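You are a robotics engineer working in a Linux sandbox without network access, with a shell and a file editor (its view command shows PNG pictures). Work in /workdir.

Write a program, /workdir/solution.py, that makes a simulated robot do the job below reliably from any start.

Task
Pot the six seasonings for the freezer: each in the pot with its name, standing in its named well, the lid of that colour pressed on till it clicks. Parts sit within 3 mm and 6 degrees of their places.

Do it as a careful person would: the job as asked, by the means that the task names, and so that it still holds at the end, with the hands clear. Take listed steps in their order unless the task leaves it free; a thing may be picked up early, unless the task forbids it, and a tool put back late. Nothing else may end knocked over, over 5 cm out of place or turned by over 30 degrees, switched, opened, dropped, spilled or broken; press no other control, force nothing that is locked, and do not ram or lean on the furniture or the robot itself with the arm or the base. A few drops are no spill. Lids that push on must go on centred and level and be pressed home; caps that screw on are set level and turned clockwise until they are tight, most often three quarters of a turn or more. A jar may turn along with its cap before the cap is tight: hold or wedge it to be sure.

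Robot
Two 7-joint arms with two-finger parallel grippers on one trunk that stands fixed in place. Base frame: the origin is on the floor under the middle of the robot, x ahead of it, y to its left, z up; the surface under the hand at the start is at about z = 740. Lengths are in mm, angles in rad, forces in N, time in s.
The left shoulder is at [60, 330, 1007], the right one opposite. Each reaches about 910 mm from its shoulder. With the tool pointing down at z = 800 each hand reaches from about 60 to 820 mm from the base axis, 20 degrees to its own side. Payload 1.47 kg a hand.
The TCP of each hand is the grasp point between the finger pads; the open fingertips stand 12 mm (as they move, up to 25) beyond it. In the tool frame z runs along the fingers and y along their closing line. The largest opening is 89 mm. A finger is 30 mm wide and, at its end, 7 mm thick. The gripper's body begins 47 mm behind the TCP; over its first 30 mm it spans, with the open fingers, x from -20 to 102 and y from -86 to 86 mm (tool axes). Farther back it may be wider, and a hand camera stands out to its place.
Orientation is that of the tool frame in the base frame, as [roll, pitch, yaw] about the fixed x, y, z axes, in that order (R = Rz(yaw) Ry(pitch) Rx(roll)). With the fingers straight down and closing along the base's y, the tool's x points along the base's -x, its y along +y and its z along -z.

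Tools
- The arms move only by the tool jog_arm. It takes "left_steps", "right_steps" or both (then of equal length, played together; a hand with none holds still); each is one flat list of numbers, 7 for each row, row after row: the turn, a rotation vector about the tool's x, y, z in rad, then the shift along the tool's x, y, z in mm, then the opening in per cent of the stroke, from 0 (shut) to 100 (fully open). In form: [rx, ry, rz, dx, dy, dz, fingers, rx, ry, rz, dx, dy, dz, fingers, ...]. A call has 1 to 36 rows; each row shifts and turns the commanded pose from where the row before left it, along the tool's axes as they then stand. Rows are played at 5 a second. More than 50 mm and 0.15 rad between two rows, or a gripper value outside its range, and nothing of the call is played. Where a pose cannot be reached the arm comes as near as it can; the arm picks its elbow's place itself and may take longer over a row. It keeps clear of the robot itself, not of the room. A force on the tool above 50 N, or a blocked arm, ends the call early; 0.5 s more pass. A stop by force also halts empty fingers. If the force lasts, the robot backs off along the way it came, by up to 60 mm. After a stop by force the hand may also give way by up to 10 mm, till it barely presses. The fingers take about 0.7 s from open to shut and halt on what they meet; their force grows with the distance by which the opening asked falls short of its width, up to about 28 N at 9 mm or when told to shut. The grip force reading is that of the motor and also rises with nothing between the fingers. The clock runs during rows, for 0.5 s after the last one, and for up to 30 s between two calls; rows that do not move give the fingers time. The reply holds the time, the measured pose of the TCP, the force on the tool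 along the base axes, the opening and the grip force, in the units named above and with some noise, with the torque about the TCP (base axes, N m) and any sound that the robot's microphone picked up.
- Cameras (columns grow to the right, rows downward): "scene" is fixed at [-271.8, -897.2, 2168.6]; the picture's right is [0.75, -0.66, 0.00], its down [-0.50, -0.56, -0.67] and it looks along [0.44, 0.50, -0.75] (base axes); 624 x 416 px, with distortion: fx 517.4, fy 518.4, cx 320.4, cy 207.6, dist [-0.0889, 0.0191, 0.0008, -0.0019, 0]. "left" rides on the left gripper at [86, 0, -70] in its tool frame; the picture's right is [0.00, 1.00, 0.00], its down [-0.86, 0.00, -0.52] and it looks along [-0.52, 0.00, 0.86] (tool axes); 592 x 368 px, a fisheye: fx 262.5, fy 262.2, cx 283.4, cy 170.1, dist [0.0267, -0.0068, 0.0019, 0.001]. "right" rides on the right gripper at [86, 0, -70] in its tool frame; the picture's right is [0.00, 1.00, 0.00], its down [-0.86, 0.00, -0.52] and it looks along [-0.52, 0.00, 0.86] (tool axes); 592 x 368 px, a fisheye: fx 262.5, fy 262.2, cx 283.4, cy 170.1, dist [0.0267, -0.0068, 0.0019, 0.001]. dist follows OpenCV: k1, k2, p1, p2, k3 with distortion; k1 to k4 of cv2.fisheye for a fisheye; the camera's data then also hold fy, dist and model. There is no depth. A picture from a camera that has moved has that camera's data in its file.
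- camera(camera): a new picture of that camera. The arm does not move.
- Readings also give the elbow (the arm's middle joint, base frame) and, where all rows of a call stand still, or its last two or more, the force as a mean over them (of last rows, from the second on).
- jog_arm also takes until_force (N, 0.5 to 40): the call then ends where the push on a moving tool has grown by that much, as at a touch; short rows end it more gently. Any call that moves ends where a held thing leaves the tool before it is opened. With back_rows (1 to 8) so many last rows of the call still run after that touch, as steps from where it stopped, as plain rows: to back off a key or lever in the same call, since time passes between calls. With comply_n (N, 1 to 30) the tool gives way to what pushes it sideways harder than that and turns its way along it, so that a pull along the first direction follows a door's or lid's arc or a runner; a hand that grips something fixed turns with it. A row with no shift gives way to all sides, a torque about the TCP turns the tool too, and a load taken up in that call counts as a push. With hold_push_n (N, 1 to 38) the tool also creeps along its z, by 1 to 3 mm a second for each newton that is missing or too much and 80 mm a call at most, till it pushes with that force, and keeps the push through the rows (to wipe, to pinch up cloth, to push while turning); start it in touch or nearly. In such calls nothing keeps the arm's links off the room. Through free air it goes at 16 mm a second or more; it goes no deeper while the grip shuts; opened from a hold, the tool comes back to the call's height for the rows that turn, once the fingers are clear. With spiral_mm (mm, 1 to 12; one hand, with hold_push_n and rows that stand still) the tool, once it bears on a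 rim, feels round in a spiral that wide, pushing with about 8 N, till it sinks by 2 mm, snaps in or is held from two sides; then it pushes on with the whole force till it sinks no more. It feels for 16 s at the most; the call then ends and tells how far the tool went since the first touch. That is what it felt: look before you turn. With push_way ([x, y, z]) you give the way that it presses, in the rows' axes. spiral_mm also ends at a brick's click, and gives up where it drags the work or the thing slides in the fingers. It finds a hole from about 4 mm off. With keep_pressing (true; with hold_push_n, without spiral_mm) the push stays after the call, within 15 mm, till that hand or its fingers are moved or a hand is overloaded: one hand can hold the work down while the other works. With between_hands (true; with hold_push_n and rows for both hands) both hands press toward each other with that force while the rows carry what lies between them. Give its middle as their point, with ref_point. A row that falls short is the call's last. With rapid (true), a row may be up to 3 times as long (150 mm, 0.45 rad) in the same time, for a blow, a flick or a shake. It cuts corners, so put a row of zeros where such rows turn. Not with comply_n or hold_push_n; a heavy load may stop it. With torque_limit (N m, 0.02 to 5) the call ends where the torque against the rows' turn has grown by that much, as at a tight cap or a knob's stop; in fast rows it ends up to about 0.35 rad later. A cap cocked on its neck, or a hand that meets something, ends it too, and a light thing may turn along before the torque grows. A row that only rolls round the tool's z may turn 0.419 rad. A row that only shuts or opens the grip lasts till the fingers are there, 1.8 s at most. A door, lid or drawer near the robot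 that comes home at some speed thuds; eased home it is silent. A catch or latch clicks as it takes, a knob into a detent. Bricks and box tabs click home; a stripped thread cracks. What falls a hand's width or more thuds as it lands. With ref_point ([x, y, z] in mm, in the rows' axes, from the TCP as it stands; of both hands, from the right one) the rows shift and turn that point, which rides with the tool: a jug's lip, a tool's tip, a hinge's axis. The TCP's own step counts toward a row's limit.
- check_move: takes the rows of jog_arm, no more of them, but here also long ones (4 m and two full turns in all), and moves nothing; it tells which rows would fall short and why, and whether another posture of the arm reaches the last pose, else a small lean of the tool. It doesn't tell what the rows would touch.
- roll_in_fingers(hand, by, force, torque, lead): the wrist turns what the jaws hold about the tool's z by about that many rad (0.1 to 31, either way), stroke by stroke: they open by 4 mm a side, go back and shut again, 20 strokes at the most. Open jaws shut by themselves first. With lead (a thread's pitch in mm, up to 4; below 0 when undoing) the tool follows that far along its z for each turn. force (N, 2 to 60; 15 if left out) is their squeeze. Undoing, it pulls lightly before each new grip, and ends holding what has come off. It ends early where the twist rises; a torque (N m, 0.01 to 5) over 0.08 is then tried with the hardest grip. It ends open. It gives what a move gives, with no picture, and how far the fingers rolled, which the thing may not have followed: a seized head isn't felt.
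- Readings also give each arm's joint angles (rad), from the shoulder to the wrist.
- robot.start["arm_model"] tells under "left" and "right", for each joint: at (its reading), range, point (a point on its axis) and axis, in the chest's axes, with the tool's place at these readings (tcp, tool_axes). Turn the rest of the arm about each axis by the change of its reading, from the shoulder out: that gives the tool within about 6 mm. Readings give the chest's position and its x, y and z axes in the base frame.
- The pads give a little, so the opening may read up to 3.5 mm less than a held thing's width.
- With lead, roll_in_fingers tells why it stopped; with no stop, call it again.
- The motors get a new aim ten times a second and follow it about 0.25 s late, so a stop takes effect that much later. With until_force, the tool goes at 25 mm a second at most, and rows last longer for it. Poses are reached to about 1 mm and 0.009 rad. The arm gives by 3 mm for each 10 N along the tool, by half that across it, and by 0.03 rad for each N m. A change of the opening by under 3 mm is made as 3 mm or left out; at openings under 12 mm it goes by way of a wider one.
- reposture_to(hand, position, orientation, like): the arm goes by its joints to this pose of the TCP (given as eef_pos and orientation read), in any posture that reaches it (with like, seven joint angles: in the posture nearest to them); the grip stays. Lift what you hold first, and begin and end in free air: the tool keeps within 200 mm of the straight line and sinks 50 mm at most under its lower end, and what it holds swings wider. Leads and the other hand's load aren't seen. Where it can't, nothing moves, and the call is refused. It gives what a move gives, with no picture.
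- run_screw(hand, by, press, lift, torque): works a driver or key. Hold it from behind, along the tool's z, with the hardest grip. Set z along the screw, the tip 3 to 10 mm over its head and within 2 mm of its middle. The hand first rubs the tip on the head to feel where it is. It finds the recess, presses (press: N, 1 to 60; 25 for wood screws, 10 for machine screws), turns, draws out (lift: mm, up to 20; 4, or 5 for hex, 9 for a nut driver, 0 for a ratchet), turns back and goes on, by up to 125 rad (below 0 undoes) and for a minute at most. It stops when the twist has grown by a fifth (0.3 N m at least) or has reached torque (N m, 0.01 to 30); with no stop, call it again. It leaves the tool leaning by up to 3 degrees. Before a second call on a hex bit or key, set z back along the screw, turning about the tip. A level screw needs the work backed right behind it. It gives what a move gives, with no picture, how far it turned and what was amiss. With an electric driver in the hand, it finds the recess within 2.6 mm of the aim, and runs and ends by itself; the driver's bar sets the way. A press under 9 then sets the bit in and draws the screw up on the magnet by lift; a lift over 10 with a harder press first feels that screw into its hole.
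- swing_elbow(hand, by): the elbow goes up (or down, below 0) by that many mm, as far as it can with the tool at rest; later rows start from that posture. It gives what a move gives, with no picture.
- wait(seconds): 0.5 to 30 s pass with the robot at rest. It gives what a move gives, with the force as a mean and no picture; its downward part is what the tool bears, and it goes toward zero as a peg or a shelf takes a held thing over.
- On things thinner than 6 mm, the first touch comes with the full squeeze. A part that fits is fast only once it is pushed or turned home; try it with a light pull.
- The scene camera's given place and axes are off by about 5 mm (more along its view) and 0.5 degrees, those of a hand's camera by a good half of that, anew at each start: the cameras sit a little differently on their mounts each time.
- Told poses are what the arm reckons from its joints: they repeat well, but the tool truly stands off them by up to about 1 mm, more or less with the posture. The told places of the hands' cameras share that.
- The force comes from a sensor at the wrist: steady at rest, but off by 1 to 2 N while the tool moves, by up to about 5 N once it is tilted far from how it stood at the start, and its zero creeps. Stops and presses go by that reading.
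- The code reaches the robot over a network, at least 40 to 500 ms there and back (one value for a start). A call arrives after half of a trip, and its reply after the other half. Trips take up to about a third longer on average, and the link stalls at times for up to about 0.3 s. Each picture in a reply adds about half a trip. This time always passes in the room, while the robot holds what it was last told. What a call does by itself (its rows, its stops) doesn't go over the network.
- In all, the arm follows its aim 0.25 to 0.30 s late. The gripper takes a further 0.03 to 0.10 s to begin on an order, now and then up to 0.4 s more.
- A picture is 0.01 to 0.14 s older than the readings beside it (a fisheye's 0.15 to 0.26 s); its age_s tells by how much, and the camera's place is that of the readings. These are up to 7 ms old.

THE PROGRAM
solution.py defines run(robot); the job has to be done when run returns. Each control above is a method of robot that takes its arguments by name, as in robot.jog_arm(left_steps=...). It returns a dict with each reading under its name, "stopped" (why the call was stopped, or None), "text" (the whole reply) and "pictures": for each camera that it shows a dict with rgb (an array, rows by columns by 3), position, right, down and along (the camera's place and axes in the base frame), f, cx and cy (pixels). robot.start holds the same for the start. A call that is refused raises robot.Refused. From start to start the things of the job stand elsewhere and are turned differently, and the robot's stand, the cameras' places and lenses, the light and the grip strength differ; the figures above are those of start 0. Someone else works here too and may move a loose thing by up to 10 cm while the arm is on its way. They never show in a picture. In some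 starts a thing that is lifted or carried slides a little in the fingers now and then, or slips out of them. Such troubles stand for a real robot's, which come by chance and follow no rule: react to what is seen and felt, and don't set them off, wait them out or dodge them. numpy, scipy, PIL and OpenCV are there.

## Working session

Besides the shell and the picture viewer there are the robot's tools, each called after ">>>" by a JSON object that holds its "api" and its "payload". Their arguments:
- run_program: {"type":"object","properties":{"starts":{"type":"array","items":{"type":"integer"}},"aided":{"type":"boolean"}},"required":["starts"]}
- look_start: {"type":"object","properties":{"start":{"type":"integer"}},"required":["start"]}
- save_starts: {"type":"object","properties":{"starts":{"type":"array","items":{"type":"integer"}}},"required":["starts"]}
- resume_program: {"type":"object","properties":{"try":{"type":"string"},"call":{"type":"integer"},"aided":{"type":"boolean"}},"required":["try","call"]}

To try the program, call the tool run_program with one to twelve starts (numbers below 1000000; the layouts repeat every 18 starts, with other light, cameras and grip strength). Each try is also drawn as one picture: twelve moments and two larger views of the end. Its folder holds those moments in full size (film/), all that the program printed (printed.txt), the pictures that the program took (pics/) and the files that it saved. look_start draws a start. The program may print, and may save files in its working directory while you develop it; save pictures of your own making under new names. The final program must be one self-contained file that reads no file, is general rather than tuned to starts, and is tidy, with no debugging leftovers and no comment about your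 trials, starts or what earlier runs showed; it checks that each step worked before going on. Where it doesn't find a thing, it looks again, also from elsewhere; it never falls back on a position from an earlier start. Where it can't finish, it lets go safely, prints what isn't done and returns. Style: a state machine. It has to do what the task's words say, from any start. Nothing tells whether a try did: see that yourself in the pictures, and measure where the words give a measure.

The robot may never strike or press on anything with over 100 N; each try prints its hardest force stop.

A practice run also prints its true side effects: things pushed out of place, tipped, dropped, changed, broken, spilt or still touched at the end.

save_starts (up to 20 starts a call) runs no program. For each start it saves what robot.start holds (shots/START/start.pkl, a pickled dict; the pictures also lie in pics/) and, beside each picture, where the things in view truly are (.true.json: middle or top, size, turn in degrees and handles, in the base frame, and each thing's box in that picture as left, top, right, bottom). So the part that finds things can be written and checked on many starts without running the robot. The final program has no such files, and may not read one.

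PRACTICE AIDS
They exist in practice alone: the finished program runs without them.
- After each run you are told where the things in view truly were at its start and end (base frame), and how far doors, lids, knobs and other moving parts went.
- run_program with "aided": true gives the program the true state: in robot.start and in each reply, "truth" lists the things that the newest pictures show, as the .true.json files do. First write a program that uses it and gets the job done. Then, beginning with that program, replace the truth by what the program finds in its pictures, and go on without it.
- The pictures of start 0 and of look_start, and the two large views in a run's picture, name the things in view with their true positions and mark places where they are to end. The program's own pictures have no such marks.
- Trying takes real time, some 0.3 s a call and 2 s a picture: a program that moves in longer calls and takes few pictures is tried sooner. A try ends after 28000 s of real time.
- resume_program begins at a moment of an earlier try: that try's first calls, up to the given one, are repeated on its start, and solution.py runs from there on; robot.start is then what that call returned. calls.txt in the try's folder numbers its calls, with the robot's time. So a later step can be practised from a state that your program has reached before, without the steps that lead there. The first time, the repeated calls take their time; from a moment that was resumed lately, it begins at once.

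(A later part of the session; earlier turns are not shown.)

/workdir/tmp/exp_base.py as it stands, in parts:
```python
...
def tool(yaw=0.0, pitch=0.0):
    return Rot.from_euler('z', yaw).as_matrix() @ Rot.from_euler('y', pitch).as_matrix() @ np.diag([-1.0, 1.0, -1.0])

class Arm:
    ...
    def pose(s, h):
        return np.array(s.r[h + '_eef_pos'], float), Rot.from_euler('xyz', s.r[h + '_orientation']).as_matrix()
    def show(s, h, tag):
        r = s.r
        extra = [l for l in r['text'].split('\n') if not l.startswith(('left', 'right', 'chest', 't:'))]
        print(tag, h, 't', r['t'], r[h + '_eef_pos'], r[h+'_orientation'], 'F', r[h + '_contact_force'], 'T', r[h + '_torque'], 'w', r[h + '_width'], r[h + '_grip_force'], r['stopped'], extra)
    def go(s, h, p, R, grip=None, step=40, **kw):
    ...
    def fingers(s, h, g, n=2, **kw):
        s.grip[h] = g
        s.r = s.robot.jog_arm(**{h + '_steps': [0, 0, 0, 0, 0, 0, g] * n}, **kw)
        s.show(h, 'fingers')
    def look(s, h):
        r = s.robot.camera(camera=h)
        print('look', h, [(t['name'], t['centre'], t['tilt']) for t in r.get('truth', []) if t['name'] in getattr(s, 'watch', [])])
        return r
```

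View /workdir/tmp/a.png

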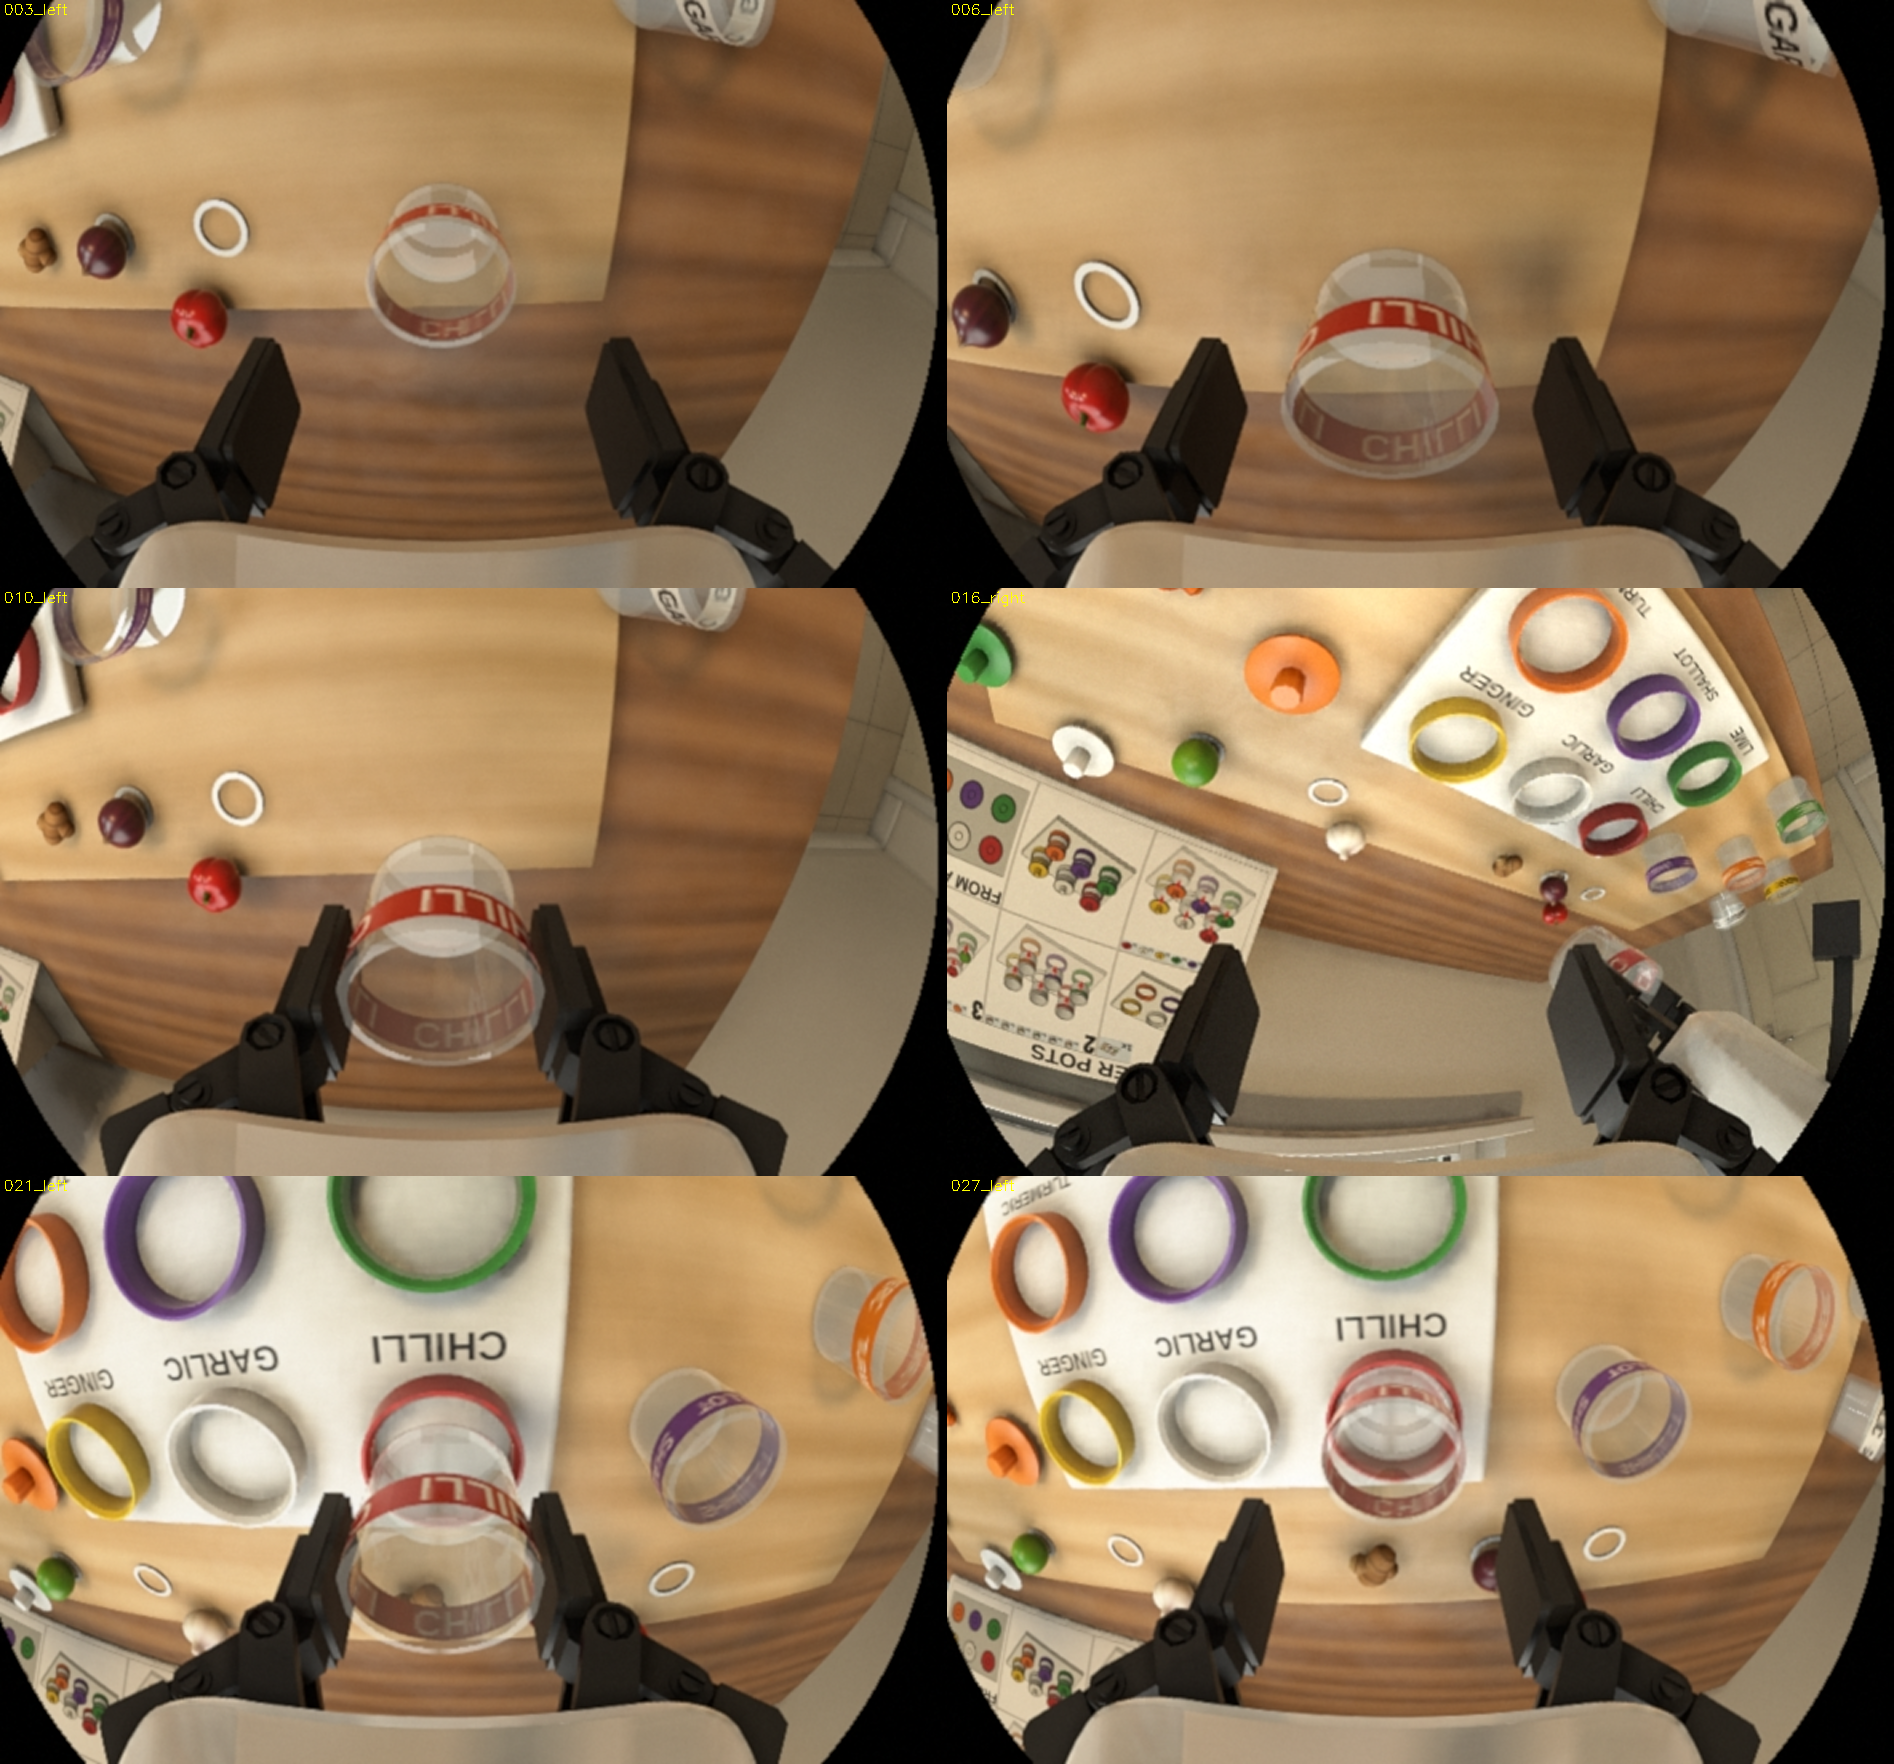

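View /workdir/tmp/b.png

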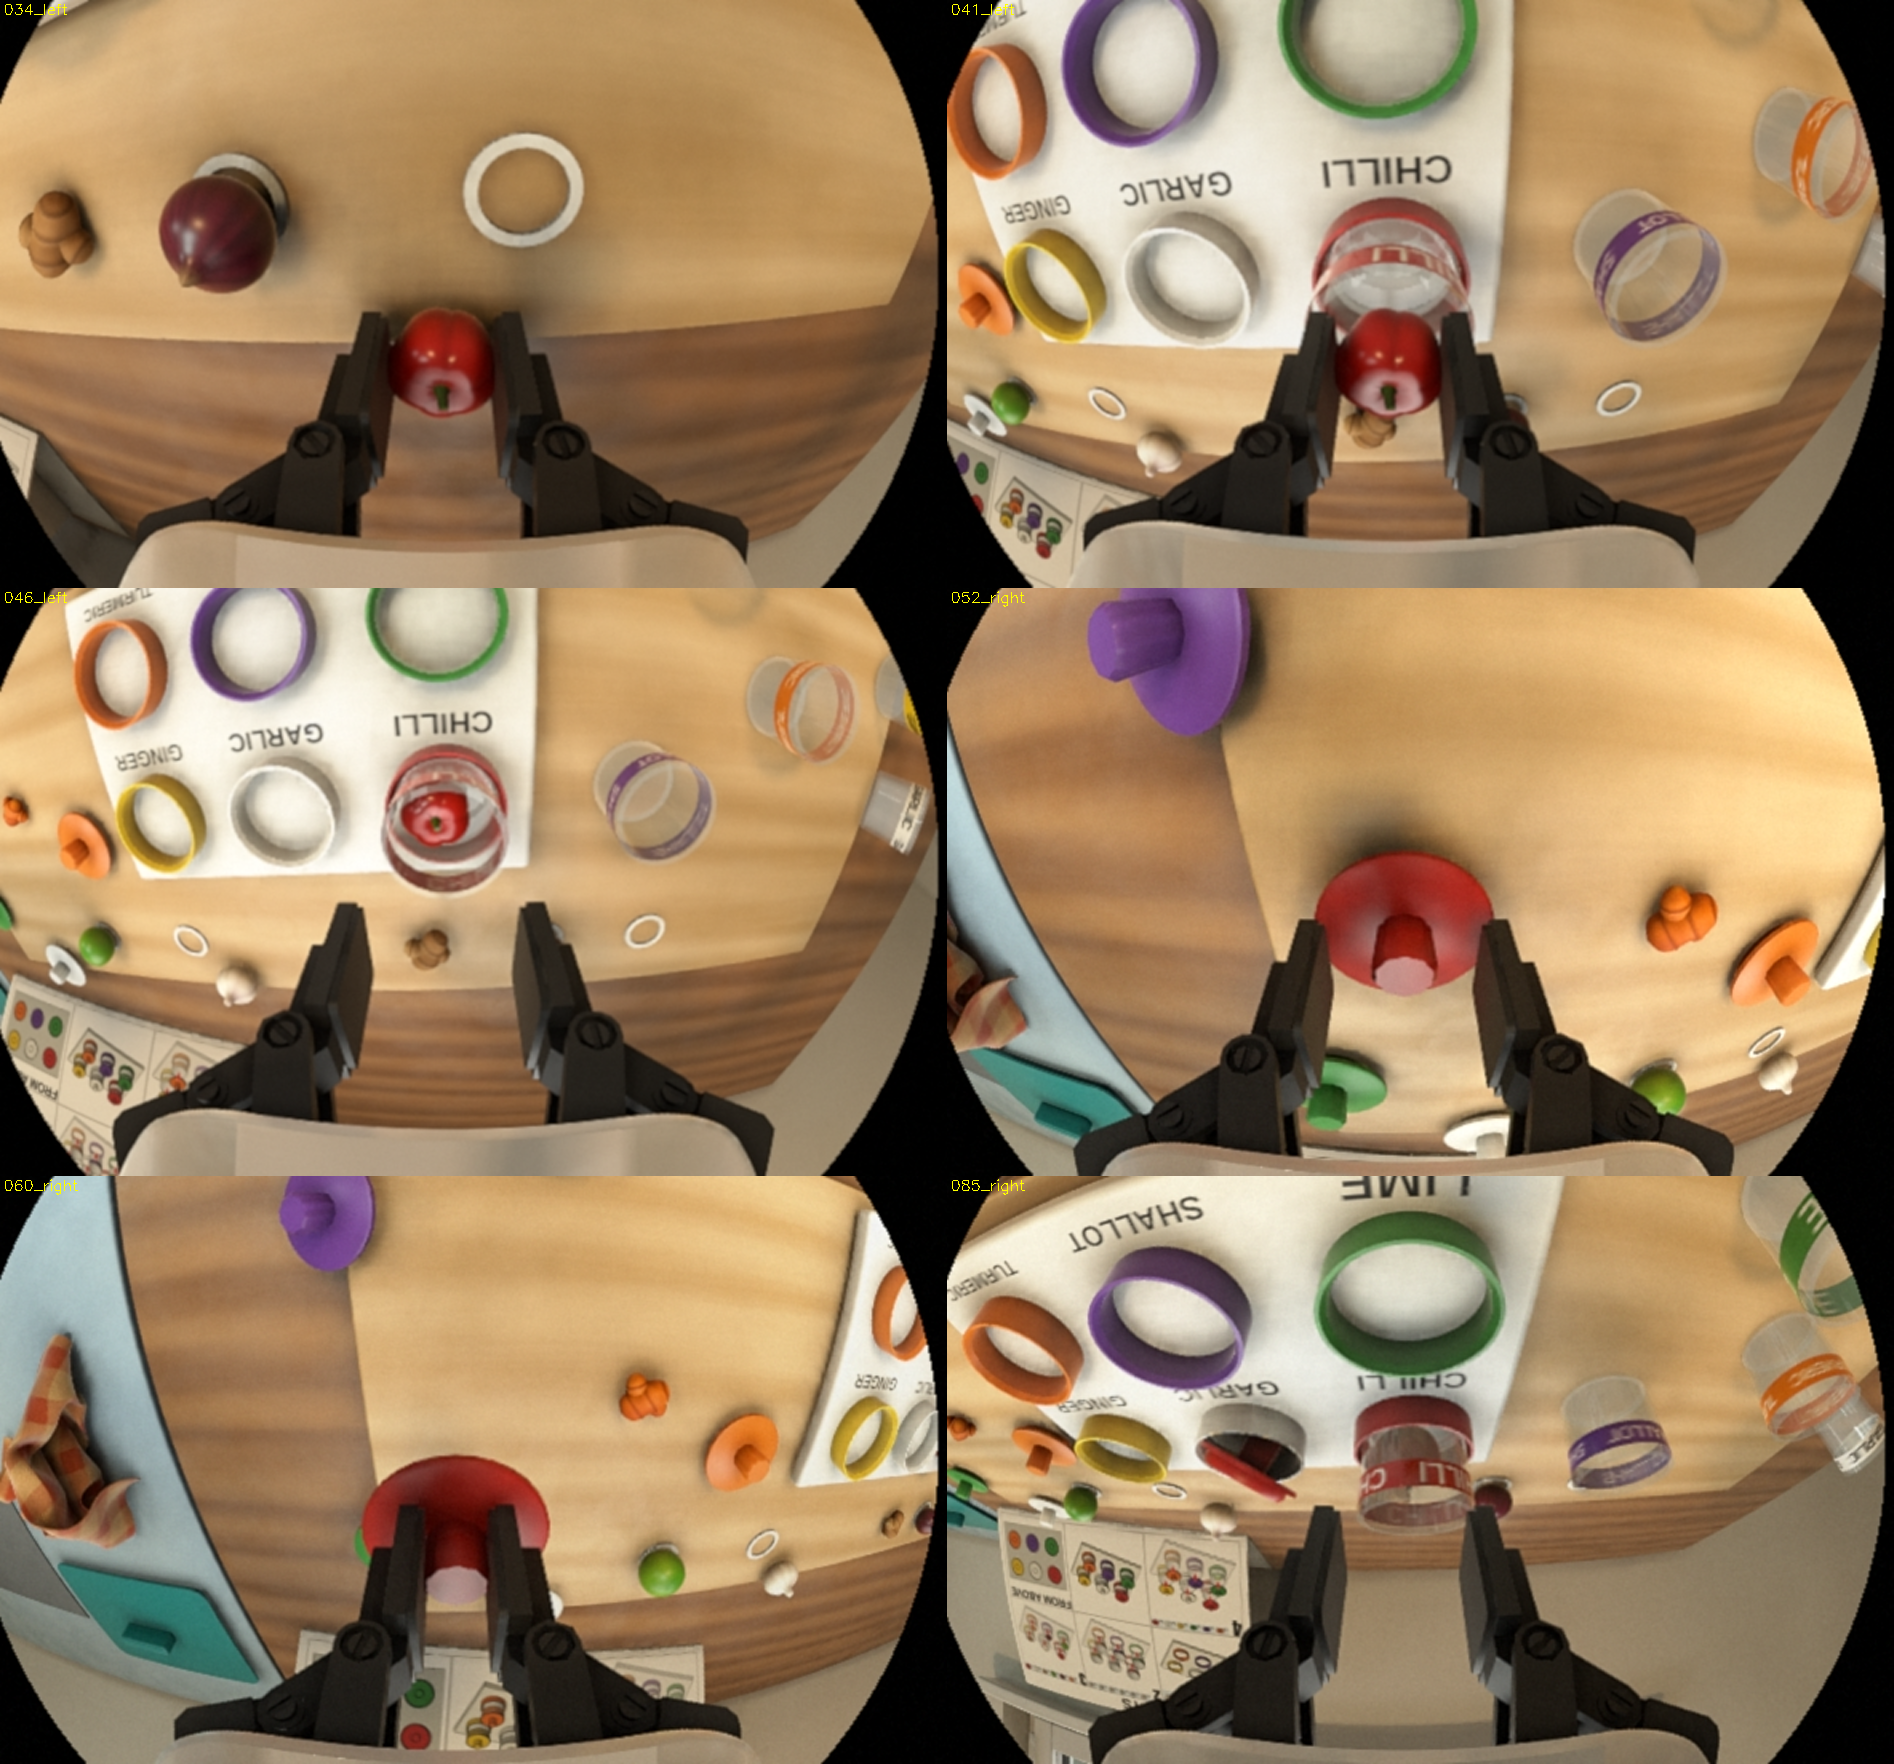

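>>> {"api": "resume_program", "payload": {"try": "003_start0", "call": 51, "aided": true}}

```text
start 0: the program ran to its end; ended at 79 s after 29 calls; force stops 0; side effects: none; picture: runs/004_start0/film.png
truly, at the start (base frame, mm): cold rack middle [486.0, 43.0, 768.0], turned -88.0 degrees; chilli pot middle [651.0, 393.0, 777.0], turned 115.0 degrees; garlic head middle [693.0, -41.0, 769.0], turned -105.0 degrees; ginger pot middle [434.0, 461.0, 777.0], turned 81.0 degrees; garlic pot middle [527.0, 488.0, 773.0], turned 81.0 degrees; ginger piece middle [650.0, 120.0, 761.0], turned -37.0 degrees; lime pot middle [382.0, 273.0, 777.0], turned -155.0 degrees; shallot pot middle [529.0, 242.0, 777.0], turned 22.0 degrees; bonnet chilli middle [693.0, 255.0, 766.0], turned 27.0 degrees; shallot middle [651.0, 197.0, 768.0], turned 11.0 degrees; turmeric pot middle [466.0, 335.0, 777.0], turned 173.0 degrees; turmeric piece middle [528.0, -232.0, 760.0], turned 125.0 degrees; lime middle [660.0, -184.0, 769.0], turned -12.0 degrees; red lid middle [528.0, -335.0, 766.0], turned -146.0 degrees; yellow lid middle [379.0, -285.0, 764.0], turned 170.0 degrees; green lid middle [637.0, -373.0, 766.0], turned 158.0 degrees
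truly, at the end (base frame, mm): cold rack middle [486.0, 44.0, 768.0], turned -88.0 degrees; chilli pot middle [536.0, 134.0, 793.0], turned 120.0 degrees; garlic head middle [693.0, -41.0, 769.0], turned -105.0 degrees; ginger pot middle [434.0, 461.0, 777.0], turned 81.0 degrees; garlic pot middle [527.0, 488.0, 773.0], turned 81.0 degrees; ginger piece middle [654.0, 121.0, 761.0], turned -46.0 degrees; lime pot middle [382.0, 273.0, 777.0], turned -155.0 degrees; shallot pot middle [529.0, 242.0, 777.0], turned 22.0 degrees; bonnet chilli middle [534.0, 129.0, 786.0], turned 24.0 degrees; shallot middle [651.0, 197.0, 768.0], turned 11.0 degrees; turmeric pot middle [466.0, 335.0, 777.0], turned 173.0 degrees; turmeric piece middle [528.0, -232.0, 760.0], turned 125.0 degrees; lime middle [660.0, -184.0, 769.0], turned -12.0 degrees; red lid middle [615.0, 109.0, 766.0], turned -115.0 degrees; yellow lid middle [379.0, -285.0, 764.0], turned 170.0 degrees; green lid middle [637.0, -373.0, 766.0], turned 158.0 degrees
 78.4, 891.1] [3.135, 0.005, 3.136] F [0.1, -0.5, 0.0] T [0.08, 0.02, 0.02] w 19.6 28.1 None []
look right [('chilli pot', [536.0, 133.0, 793.0], 0), ('bonnet chilli', [533.0, 128.0, 786.0], 0), ('red lid', [535.0, 79.0, 870.0], 0)]
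go [535.5 133.  835. ] right t 64.8 [554.9, 82.9, 863.2] [3.096, 0.017, 3.058] F [-0.1, -0.3, 0.1] T [0.03, -0.02, 0.02] w 19.6 28.4 None []
look right [('chilli pot', [536.0, 133.0, 793.0], 0), ('bonnet chilli', [533.0, 128.0, 786.0], 0), ('red lid', [556.0, 84.0, 843.0], 2)]
fingers right t 66.7 [554.7, 83.7, 846.4] [3.096, 0.019, 3.058] F [0.1, -0.2, 0.4] T [0.03, 0.01, 0.01] w 19.6 28.3 None []
look right [('chilli pot', [535.0, 133.0, 793.0], 0), ('bonnet chilli', [533.0, 128.0, 786.0], 0), ('red lid', [556.0, 85.0, 826.0], 2)]
fingers right t 68.5 [556.5, 84.0, 844.1] [3.084, 0.017, 3.058] F [-0.5, -4.8, 12.6] T [0.16, 0.2, 0.12] w 19.6 28.0 None []
look right [('chilli pot', [536.0, 134.0, 793.0], 1), ('bonnet chilli', [533.0, 129.0, 785.0], 1), ('red lid', [558.0, 85.0, 824.0], 4)]
fingers right t 70.3 [557.3, 84.1, 843.5] [3.08, 0.016, 3.059] F [-1.3, -7.5, 18.7] T [0.22, 0.29, 0.18] w 19.6 28.1 None []
look right [('chilli pot', [536.0, 134.0, 793.0], 1), ('bonnet chilli', [534.0, 129.0, 785.0], 1), ('red lid', [558.0, 86.0, 823.0], 4)]
fingers right t 72.2 [558.2, 83.7, 843.2] [3.075, 0.014, 3.059] F [-2.5, -10.0, 24.8] T [0.3, 0.42, 0.24] w 19.6 28.0 None []
look right [('chilli pot', [536.0, 134.0, 793.0], 1), ('bonnet chilli', [534.0, 129.0, 785.0], 1), ('red lid', [559.0, 86.0, 823.0], 5)]
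fingers right t 74.0 [558.7, 83.6, 842.7] [3.068, 0.012, 3.059] F [-2.2, -11.5, 31.4] T [0.4, 0.55, 0.24] w 19.6 28.0 None []
look right [('chilli pot', [536.0, 134.0, 793.0], 1), ('bonnet chilli', [534.0, 129.0, 785.0], 1), ('red lid', [559.0, 86.0, 823.0], 6)]
fingers right t 76.4 [559.7, 84.0, 843.3] [3.068, 0.012, 3.058] F [0.0, -0.4, 0.0] T [0.07, 0.0, 0.01] w 35.6 0.0 None []
go [535.5 133.  900. ] right t 77.3 [559.7, 84.0, 843.4] [3.068, 0.012, 3.058] F [-0.1, -0.3, 0.2] T [0.05, -0.01, 0.02] w 35.6 0.0 None []
look right [('chilli pot', [536.0, 134.0, 793.0], 0), ('bonnet chilli', [534.0, 129.0, 786.0], 0), ('red lid', [615.0, 109.0, 766.0], 0)]
go [445.5 133.  870. ] right t 79.3 [459.4, 126.3, 867.4] [3.127, 0.529, 3.124] F [0.2, -0.2, -0.2] T [0.03, 0.01, 0.03] w 35.6 0.2 None []
look right [('chilli pot', [536.0, 134.0, 793.0], 0), ('bonnet chilli', [534.0, 129.0, 786.0], 0), ('red lid', [615.0, 109.0, 766.0], 0)]
```

```bash
cd /workdir; cat runs/004_start0/printed.txt | cut -c1-900 | head -70
```

```text
t: 51.8
left_eef_pos: [448.3, 348.7, 950.4]
left_orientation: [3.142, 0.0, -3.142]
left_contact_force: [0.3, 0.4, 0.0]
left_torque: [-0.07, 0.05, -0.02]
left_width: 44.5
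left_grip_force: 0.0
left_joint angles: [1.546, -1.15, -1.155, 2.258, -0.99, 1.597, -2.379]
left_elbow: [101.9, 590.0, 1146.0]
right_eef_pos: [528.6, -335.4, 888.9]
right_orientation: [-3.138, -0.002, 3.138]
right_contact_force: [-0.3, -1.1, -0.1]
right_torque: [0.14, -0.04, 0.02]
right_width: 19.6
right_grip_force: 27.8
right_joint angles: [1.833, -0.436, -1.747, 2.14, -0.524, 0.991, -2.761]
right_elbow: [144.1, -443.8, 1268.9]
right joints allow a turn about the tool's z of: [6.109, -0.524]
chest position: [-0.1, -0.0, 1007.0]
chest axes: [[1.0, 0.0, 0.0001], [0.0, 1.0, 0.0], [-0.0001, 0.0, 1.0]]
check [535.5 133.  890. ] {'stopped': None, 'text': 'right hand would fall short: row 1 (row 1: joint 1 at its end (1 is at the shoulder); short by 56.0 mm and 0.0 rad; another posture of the arm reaches the last pose)', 'right hand would fall short': 'row 1 (row 1: joint 1 at its end (1 is at the shoulder); short by 56.0 mm and 0.0 rad; another posture of the arm reaches the last pose)', 'truth': [{'name': 'cold rack', 'centre': [486.0, 43.0, 768.0], 'size': [270.0, 196.0, 32.0], 'yaw': -88.0, 'tilt': 0, 'foot_top_z': [752.0, 784.0]}, {'name': 'chilli pot', 'centre': [536.0, 133.0, 793.0], 'size': [56.0, 56.0, 50.0], 'yaw': 116.0, 'tilt': 0, 'foot_top_z': [768.0, 818.0]}, {'name': 'garlic head', 'centre': [693.0, -41.0, 769.0], 'size': [35.0, 35.0, 34.0], 'yaw': -105.0, 'tilt': 0, 'foot_top_z': [752.0, 786.0]}, {'name': 'ginger pot', 'centre': [434.0, 461.0, 777.0], 'size': [56.0, 56.0,
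go [ 330.  520. 1000.] left t 53.8 [329.8, 520.1, 1000.1] [3.142, 0.004, 3.14] F [0.6, 0.1, -0.2] T [-0.03, 0.09, -0.03] w 88.7 0.1 None []
check [535.5 133.  890. ] {'stopped': None, 'text': 'right hand would fall short: row 1 (row 1: joint 1 at its end (1 is at the shoulder); short by 55.0 mm and 0.0 rad; another posture of the arm reaches the last pose)', 'right hand would fall short': 'row 1 (row 1: joint 1 at its end (1 is at the shoulder); short by 55.0 mm and 0.0 rad; another posture of the arm reaches the last pose)', 'truth': [{'name': 'cold rack', 'centre': [486.0, 43.0, 768.0], 'size': [270.0, 196.0, 32.0], 'yaw': -88.0, 'tilt': 0, 'foot_top_z': [752.0, 784.0]}, {'name': 'chilli pot', 'centre': [536.0, 133.0, 793.0], 'size': [56.0, 56.0, 50.0], 'yaw': 116.0, 'tilt': 0, 'foot_top_z': [768.0, 818.0]}, {'name': 'garlic head', 'centre': [693.0, -41.0, 769.0], 'size': [35.0, 35.0, 34.0], 'yaw': -105.0, 'tilt': 0, 'foot_top_z': [752.0, 786.0]}, {'name': 'ginger pot', 'centre': [434.0, 461.0, 777.0], 'size': [56.0, 56.0,
check [591, 178, 850] {'stopped': None, 'text': 'right hand would fall short: row 1 (row 1: joint 1 at its end (1 is at the shoulder); short by 121.0 mm and 0.0 rad; no clear posture reaches the last pose from here; it does with the tool turned by [0.192, -0.192, 0.0] rad about the base axes)', 'right hand would fall short': 'row 1 (row 1: joint 1 at its end (1 is at the shoulder); short by 121.0 mm and 0.0 rad; no clear posture reaches the last pose from here; it does with the tool turned by [0.192, -0.192, 0.0] rad about the base axes)', 'truth': [{'name': 'cold rack', 'centre': [486.0, 43.0, 768.0], 'size': [270.0, 196.0, 32.0], 'yaw': -88.0, 'tilt': 0, 'foot_top_z': [752.0, 784.0]}, {'name': 'chilli pot', 'centre': [536.0, 133.0, 793.0], 'size':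 [56.0, 56.0, 50.0], 'yaw': 116.0, 'tilt': 0, 'foot_top_z': [768.0, 818.0]}, {'name': 'garlic head', 'centre': [693.0, -41.0, 769.0], 'size':
check [560, 170, 850] {'stopped': None, 'text': 'right hand would fall short: row 1 (row 1: joint 1 at its end (1 is at the shoulder); short by 99.0 mm and 0.0 rad; another posture of the arm reaches the last pose)', 'right hand would fall short': 'row 1 (row 1: joint 1 at its end (1 is at the shoulder); short by 99.0 mm and 0.0 rad; another posture of the arm reaches the last pose)', 'truth': [{'name': 'cold rack', 'centre': [486.0, 43.0, 768.0], 'size': [270.0, 196.0, 32.0], 'yaw': -88.0, 'tilt': 0, 'foot_top_z': [752.0, 784.0]}, {'name': 'chilli pot', 'centre': [536.0, 133.0, 793.0], 'size': [56.0, 56.0, 50.0], 'yaw': 116.0, 'tilt': 0, 'foot_top_z': [768.0, 818.0]}, {'name': 'garlic head', 'centre': [693.0, -41.0, 769.0], 'size': [35.0, 35.0, 34.0], 'yaw': -105.0, 'tilt': 0, 'foot_top_z': [752.0, 786.0]}, {'name': 'ginger pot', 'centre': [434.0, 461.0, 777.0], 'size': [56.0, 56.0, 50.
check [755, -22, 790] {'stopped': None, 'text': 'right hand would fall short: row 1 (row 1: joint 1 at its end (1 is at the shoulder); short by 70.0 mm and 0.0 rad; no clear posture reaches the last pose from here; it does with the tool turned by [0.367, -0.367, 0.0] rad about the base axes)', 'right hand would fall short': 'row 1 (row 1: joint 1 at its end (1 is at the shoulder); short by 70.0 mm and 0.0 rad; no clear posture reaches the last pose from here; it does with the tool turned by [0.367, -0.367, 0.0] rad about the base axes)', 'truth': [{'name': 'cold rack', 'centre': [486.0, 43.0, 768.0], 'size': [270.0, 196.0, 32.0], 'yaw': -88.0, 'tilt': 0, 'foot_top_z': [752.0, 784.0]}, {'name': 'chilli pot', 'centre': [536.0, 133.0, 793.0], 'size':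 [56.0, 56.0, 50.0], 'yaw': 116.0, 'tilt': 0, 'foot_top_z': [768.0, 818.0]}, {'name': 'garlic head', 'centre': [693.0, -41.0, 769.0], 'size': [
check [500, -330, 890] {'stopped': None, 'text': 'right hand would fall short: row 1 (row 1: joint 7 at its end (1 is at the shoulder); short by 13.0 mm and 0.681 rad; another posture of the arm reaches the last pose)', 'right hand would fall short': 'row 1 (row 1: joint 7 at its end (1 is at the shoulder); short by 13.0 mm and 0.681 rad; another posture of the arm reaches the last pose)', 'truth': [{'name': 'cold rack', 'centre': [486.0, 43.0, 768.0], 'size': [270.0, 196.0, 32.0], 'yaw': -88.0, 'tilt': 0, 'foot_top_z': [752.0, 784.0]}, {'name': 'chilli pot', 'centre': [536.0, 133.0, 793.0], 'size': [56.0, 56.0, 50.0], 'yaw': 116.0, 'tilt': 0, 'foot_top_z': [768.0, 818.0]}, {'name': 'garlic head', 'centre': [693.0, -41.0, 769.0], 'size': [35.0, 35.0, 34.0], 'yaw': -105.0, 'tilt': 0, 'foot_top_z': [752.0, 786.0]}, {'name': 'ginger pot', 'centre': [434.0, 461.0, 777.0], 'size': [56.0, 56.0
check [500, -330, 890] {'stopped': None, 'text': 'every row is in reach', 'every row is in reach': '', 'truth': [{'name': 'cold rack', 'centre': [486.0, 43.0, 768.0], 'size': [270.0, 196.0, 32.0], 'yaw': -88.0, 'tilt': 0, 'foot_top_z': [752.0, 784.0]}, {'name': 'chilli pot', 'centre': [536.0, 133.0, 793.0], 'size': [56.0, 56.0, 50.0], 'yaw': 116.0, 'tilt': 0, 'foot_top_z': [768.0, 818.0]}, {'name': 'garlic head', 'centre': [693.0, -41.0, 769.0], 'size': [35.0, 35.0, 34.0], 'yaw': -105.0, 'tilt': 0, 'foot_top_z': [752.0, 786.0]}, {'name': 'ginger pot', 'centre': [434.0, 461.0, 777.0], 'size': [56.0, 56.0, 50.0], 'yaw': 81.0, 'tilt': 0, 'foot_top_z': [752.0, 802.0]}, {'name': 'garlic pot', 'centre': [527.0, 488.0, 773.0], 'size': [56.0, 56.0, 50.0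], 'yaw': 81.0, 'tilt': 29, 'foot_top_z': [736.0, 811.0]}, {'name': 'ginger piece', 'centre': [650.0, 120.0, 761.0], 'size': [33.0, 34.0, 21.0], 
go [535.5 133.  890. ] right t 57.5 [534.2, 78.4, 891.1] [-3.141, 0.0, -3.138] F [-0.1, -0.4, 0.5] T [0.05, -0.03, 0.02] w 19.6 28.3 None []
look right [('chilli pot', [536.0, 133.0, 793.0], 0), ('bonnet chilli', [533.0, 128.0, 786.0], 0), ('red lid', [535.0, 78.0, 871.0], 0)]
t: 57.5
left_eef_pos: [330.2, 519.3, 1000.3]
left_orientation: [3.14, 0.0, 3.14]
left_contact_force: [0.8, 0.3, -0.1]
left_torque: [-0.06, 0.12, -0.02]
left_width: 88.7
left_grip_force: 0.1
left_joint angles: [1.028, -1.4, -0.902, 2.304, -0.967, 1.918, -2.784]
left_elbow: [-50.9, 593.9, 1088.9]
right_eef_pos: [534.2, 78.4, 891.1]
right_orientation: [-3.141, 0.0, -3.138]
right_contact_force: [-0.1, -0.4, 0.5]
right_torque: [0.05, -0.03, 0.02]
right_width: 19.6
right_grip_force: 28.3
right_joint angles: [3.067, -1.262, -1.583, 1.346, -1.267, 1.627, -1.868]
right_elbow: [342.0, -299.0, 1096.0]
right hand out of reach, approached as far as the arm can: row 11 (row 11: joint 1 at its end (1 is at the shoulder); short by 16.0 mm and 0.0 rad)
right joints allow a turn about the tool's z of: [4.887, -1.222]
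chest position: [0.0, -0.1, 1007.0]
chest axes: [[1.0, 0.0, 0.0], [0.0, 1.0, 0.0], [0.0, 0.0, 1.0]]
go [535.5 133.  862. ] right t 58.6 [534.2, 78.4, 891.1] [3.135, 0.005, 3.136] F [0.1, -0.5, 0.0] T [0.08, 0.02, 0.02] w 19.6 28.1 None []
look right [('chilli pot', [536.0, 133.0, 793.0], 0), ('bonnet chilli', [533.0, 128.0, 786.0], 0), ('red lid', [535.0, 79.0, 870.0], 0)]
go [535.5 133.  835. ] right t 64.8 [554.9, 82.9, 863.2] [3.096, 0.017, 3.058] F [-0.1, -0.3, 0.1] T [0.03, -0.02, 0.02] w 19.6 28.4 None []
look right [('chilli pot', [536.0, 133.0, 793.0], 0), ('bonnet chilli', [533.0, 128.0, 786.0], 0), ('red lid', [556.0, 84.0, 843.0], 2)]
fingers right t 66.7 [554.7, 83.7, 846.4] [3.096, 0.019, 3.058] F [0.1, -0.2, 0.4] T [0.03, 0.01, 0.01] w 19.6 28.3 None []
look right [('chilli pot', [535.0, 133.0, 793.0], 0), ('bonnet chilli', [533.0, 128.0, 786.0], 0), ('red lid', [556.0, 85.0, 826.0], 2)]
fingers right t 68.5 [556.5, 84.0, 844.1] [3.084, 0.017, 3.058] F [-0.5, -4.8, 12.6] T [0.16, 0.2, 0.12] w 19.6 28.0 None []
look right [('chilli pot', [536.0, 134.0, 793.0], 1), ('bonnet chilli', [533.0, 129.0, 785.0], 1), ('red lid', [558.0, 85.0, 824.0], 4)]
fingers right t 70.3 [557.3, 84.1, 843.5] [3.08, 0.016, 3.059] F [-1.3, -7.5, 18.7] T [0.22, 0.29, 0.18] w 19.6 28.1 None []
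look right [('chilli pot', [536.0, 134.0, 793.0], 1), ('bonnet chilli', [534.0, 129.0, 785.0], 1), ('red lid', [558.0, 86.0, 823.0], 4)]
fingers right t 72.2 [558.2, 83.7, 843.2] [3.075, 0.014, 3.059] F [-2.5, -10.0, 24.8] T [0.3, 0.42, 0.24] w 19.6 28.0 None []
look right [('chilli pot', [536.0, 134.0, 793.0], 1), ('bonnet chilli', [534.0, 129.0, 785.0], 1), ('red lid', [559.0, 86.0, 823.0], 5)]
fingers right t 74.0 [558.7, 83.6, 842.7] [3.068, 0.012, 3.059] F [-2.2, -11.5, 31.4] T [0.4, 0.55, 0.24] w 19.6 28.0 None []
look right [('chilli pot', [536.0, 134.0, 793.0], 1), ('bonnet chilli', [534.0, 129.0, 785.0], 1), ('red lid', [559.0, 86.0, 823.0], 6)]
fingers right t 76.4 [559.7, 84.0, 843.3] [3.068, 0.012, 3.058] F [0.0, -0.4, 0.0] T [0.07, 0.0, 0.01] w 35.6 0.0 None []
go [535.5 133.  900. ] right t 77.3 [559.7, 84.0, 843.4] [3.068, 0.012, 3.058] F [-0.1, -0.3, 0.2] T [0.05, -0.01, 0.02] w 35.6 0.0 None []
look right [('chilli pot', [536.0, 134.0, 793.0], 0), ('bonnet chilli', [534.0, 129.0, 786.0], 0), ('red lid', [615.0, 109.0, 766.0], 0)]
go [445.5 133.  870. ] right t 79.3 [459.4, 126.3, 867.4] [3.127, 0.529, 3.124] F [0.2, -0.2, -0.2] T [0.03, 0.01, 0.03] w 35.6 0.2 None []
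look right [('chilli pot', [536.0, 134.0, 793.0], 0), ('bonnet chilli', [534.0, 129.0, 786.0], 0), ('red lid', [615.0, 109.0, 766.0], 0)]
```

```bash
cd /workdir; cat >> tmp/exp_base.py <<'EOF'

def check(a, h, p, R):
    p0, R0 = a.pose(h)
    row = list(Rot.from_matrix(R0.T @ R).as_rotvec()) + list(R0.T @ (np.array(p) - p0)) + [a.grip[h]]
    r = a.robot.check_move(**{h + '_steps': [float(v) for v in row]})
    print('check', p, r['text'])
    return 'every row' in r['text']

def repost(a, h, p, R, like):
    a.r = a.robot.reposture_to(hand=h, position=[float(v) for v in p], orientation=[float(v) for v in Rot.from_matrix(R).as_euler('xyz')], like=[float(v) for v in like])
    a.show(h, 'reposture'); joints(a, h)

def joints(a, h):
    print('    q', a.r[h + '_joint angles'], a.r[h + '_elbow'], a.r[h + ' joints allow a turn about the tool\'s z of'] if h + ' joints allow a turn about the tool\'s z of' in a.r else '')
EOF
cat tmp/exp_base.py > solution.py; cat >> solution.py <<'EOF'
def run(robot):
    a = Arm(robot); D = tool(); a.watch = ['chilli pot', 'bonnet chilli', 'red lid']; a.grip['right'] = 0; a.grip['left'] = 50
    W = np.array([535.5, 133, 0])
    up = lambda z: W + [0, 0, z]
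    a.go('left', [330, 520, 1000], D)
    a.go('right', [500, -200, 980], D); joints(a, 'right')
    repost(a, 'right', [500, -200, 980], D, [0.3, 0, 0, 1.5, 0, 1.5, -2.8])
    for p, yaw in (([535, 133, 900], 0), ([560, 170, 900], 0), ([350, 100, 900], 0), ([300, -250, 900], 0), ([350, -500, 900], -1), ([650, -450, 900], -1), ([720, -250, 900], -.5), ([450, -150, 900], -2), ([450, -150, 900], 0), ([535, 133, 900], 0)):
        a.go('right', p, tool(yaw)); joints(a, 'right')
    a.go('right', up(890), D); a.look('right')
    a.go('right', up(862), D); a.look('right')
    if np.linalg.norm(a.pose('right')[0] - up(862)) > 5: return
    a.go('right', up(835), D, step=3, until_force=4); a.look('right')
    for f in (8, 14, 20, 26, 32):
        a.fingers('right', 0, n=5, hold_push_n=f); a.look('right')
    a.fingers('right', 40)
    a.go('right', up(900), D); a.look('right')
    a.go('right', up(870) - [90, 0, 0], tool(0, -0.6)); a.look('right')
EOF
```

```text
(no output)
```

>>> {"api": "resume_program", "payload": {"try": "003_start0", "call": 51, "aided": true}}

```text
start 0: the program ran to its end; ended at 104 s after 34 calls; force stops 0; side effects: none; picture: runs/005_start0/film.png
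truly, at the start (base frame, mm): cold rack middle [486.0, 43.0, 768.0], turned -88.0 degrees; chilli pot middle [651.0, 393.0, 777.0], turned 115.0 degrees; garlic head middle [693.0, -41.0, 769.0], turned -105.0 degrees; ginger pot middle [434.0, 461.0, 777.0], turned 81.0 degrees; garlic pot middle [527.0, 488.0, 773.0], turned 81.0 degrees; ginger piece middle [650.0, 120.0, 761.0], turned -37.0 degrees; lime pot middle [382.0, 273.0, 777.0], turned -155.0 degrees; shallot pot middle [529.0, 242.0, 777.0], turned 22.0 degrees; bonnet chilli middle [693.0, 255.0, 766.0], turned 27.0 degrees; shallot middle [651.0, 197.0, 768.0], turned 11.0 degrees; turmeric pot middle [466.0, 335.0, 777.0], turned 173.0 degrees; turmeric piece middle [528.0, -232.0, 760.0], turned 125.0 degrees; lime middle [660.0, -184.0, 769.0], turned -12.0 degrees; red lid middle [528.0, -335.0, 766.0], turned -146.0 degrees; yellow lid middle [379.0, -285.0, 764.0], turned 170.0 degrees; green lid middle [637.0, -373.0, 766.0], turned 158.0 degrees
truly, at the end (base frame, mm): cold rack middle [486.0, 44.0, 768.0], turned -88.0 degrees; chilli pot middle [536.0, 134.0, 793.0], turned 117.0 degrees; garlic head middle [693.0, -41.0, 769.0], turned -105.0 degrees; ginger pot middle [434.0, 461.0, 777.0], turned 81.0 degrees; garlic pot middle [527.0, 488.0, 773.0], turned 81.0 degrees; ginger piece middle [650.0, 120.0, 761.0], turned -37.0 degrees; lime pot middle [382.0, 273.0, 777.0], turned -155.0 degrees; shallot pot middle [529.0, 242.0, 777.0], turned 22.0 degrees; bonnet chilli middle [534.0, 129.0, 786.0], turned 20.0 degrees; shallot middle [651.0, 197.0, 768.0], turned 11.0 degrees; turmeric pot middle [466.0, 335.0, 777.0], turned 173.0 degrees; turmeric piece middle [528.0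, -232.0, 760.0], turned 125.0 degrees; lime middle [660.0, -184.0, 769.0], turned -12.0 degrees; red lid middle [536.0, 134.0, 826.0], turned -144.0 degrees; yellow lid middle [379.0, -285.0, 764.0], turned 170.0 degrees; green lid middle [637.0, -373.0, 766.0], turned 158.0 degrees
 27.9 stopped in row 6 (right hand): the force on the tool changed by as much as was asked; the commanded pose now lies on the row's line, as far along as the tool got ["stopped in row 6 (right hand): the force on the tool changed by as much as was asked; the commanded pose now lies on the row's line, as far along as the tool got"]
look right [('chilli pot', [536.0, 133.0, 793.0], 0), ('bonnet chilli', [533.0, 128.0, 786.0], 0), ('red lid', [536.0, 133.0, 827.0], 1)]
fingers right t 91.0 [535.9, 133.7, 848.9] [3.14, 0.002, -3.135] F [-0.8, -0.8, 7.5] T [0.05, -0.02, 0.02] w 19.6 28.2 None []
look right [('chilli pot', [536.0, 134.0, 793.0], 0), ('bonnet chilli', [534.0, 129.0, 785.0], 0), ('red lid', [536.0, 134.0, 827.0], 0)]
fingers right t 92.9 [536.1, 134.0, 848.8] [3.14, 0.002, -3.135] F [-2.8, -2.8, 14.0] T [-0.03, 0.06, 0.01] w 19.6 27.7 None []
look right [('chilli pot', [536.0, 134.0, 793.0], 0), ('bonnet chilli', [534.0, 129.0, 785.0], 0), ('red lid', [537.0, 135.0, 827.0], 0)]
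fingers right t 94.8 [536.5, 134.5, 848.3] [3.138, 0.003, -3.136] F [-5.4, -5.7, 20.8] T [-0.09, 0.13, 0.01] w 19.6 27.3 None []
look right [('chilli pot', [536.0, 134.0, 793.0], 1), ('bonnet chilli', [534.0, 129.0, 785.0], 1), ('red lid', [537.0, 135.0, 827.0], 1)]
fingers right t 96.6 [536.0, 134.3, 847.5] [3.14, 0.005, -3.135] F [-8.1, -7.9, 25.4] T [-0.22, 0.13, 0.02] w 19.6 27.9 None ['heard: snap']
look right [('chilli pot', [536.0, 134.0, 793.0], 1), ('bonnet chilli', [534.0, 129.0, 785.0], 1), ('red lid', [537.0, 134.0, 826.0], 1)]
fingers right t 98.4 [536.3, 134.5, 847.5] [3.14, 0.007, -3.137] F [-10.7, -10.6, 31.9] T [-0.3, 0.19, 0.02] w 19.6 27.8 None []
look right [('chilli pot', [536.0, 134.0, 793.0], 1), ('bonnet chilli', [534.0, 129.0, 785.0], 1), ('red lid', [537.0, 135.0, 826.0], 1)]
fingers right t 100.8 [536.6, 134.3, 848.2] [-3.141, 0.005, -3.136] F [0.1, -0.3, 0.1] T [0.05, 0.01, 0.02] w 35.6 0.0 None []
go [535.5 133.  900. ] right t 102.0 [534.7, 131.6, 875.9] [-3.14, -0.005, 3.138] F [0.0, -0.4, 0.4] T [0.07, 0.01, 0.02] w 35.6 0.0 None []
look right [('chilli pot', [536.0, 134.0, 793.0], 0), ('bonnet chilli', [534.0, 129.0, 786.0], 0), ('red lid', [536.0, 134.0, 826.0], 0)]
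go [445.5 133.  870. ] right t 103.9 [445.5, 133.1, 869.7] [3.139, 0.599, 3.141] F [0.1, -0.2, -0.1] T [0.04, 0.0, 0.04] w 35.6 0.1 None []
look right [('chilli pot', [536.0, 134.0, 793.0], 0), ('bonnet chilli', [534.0, 129.0, 786.0], 0), ('red lid', [536.0, 134.0, 826.0], 0)]
```

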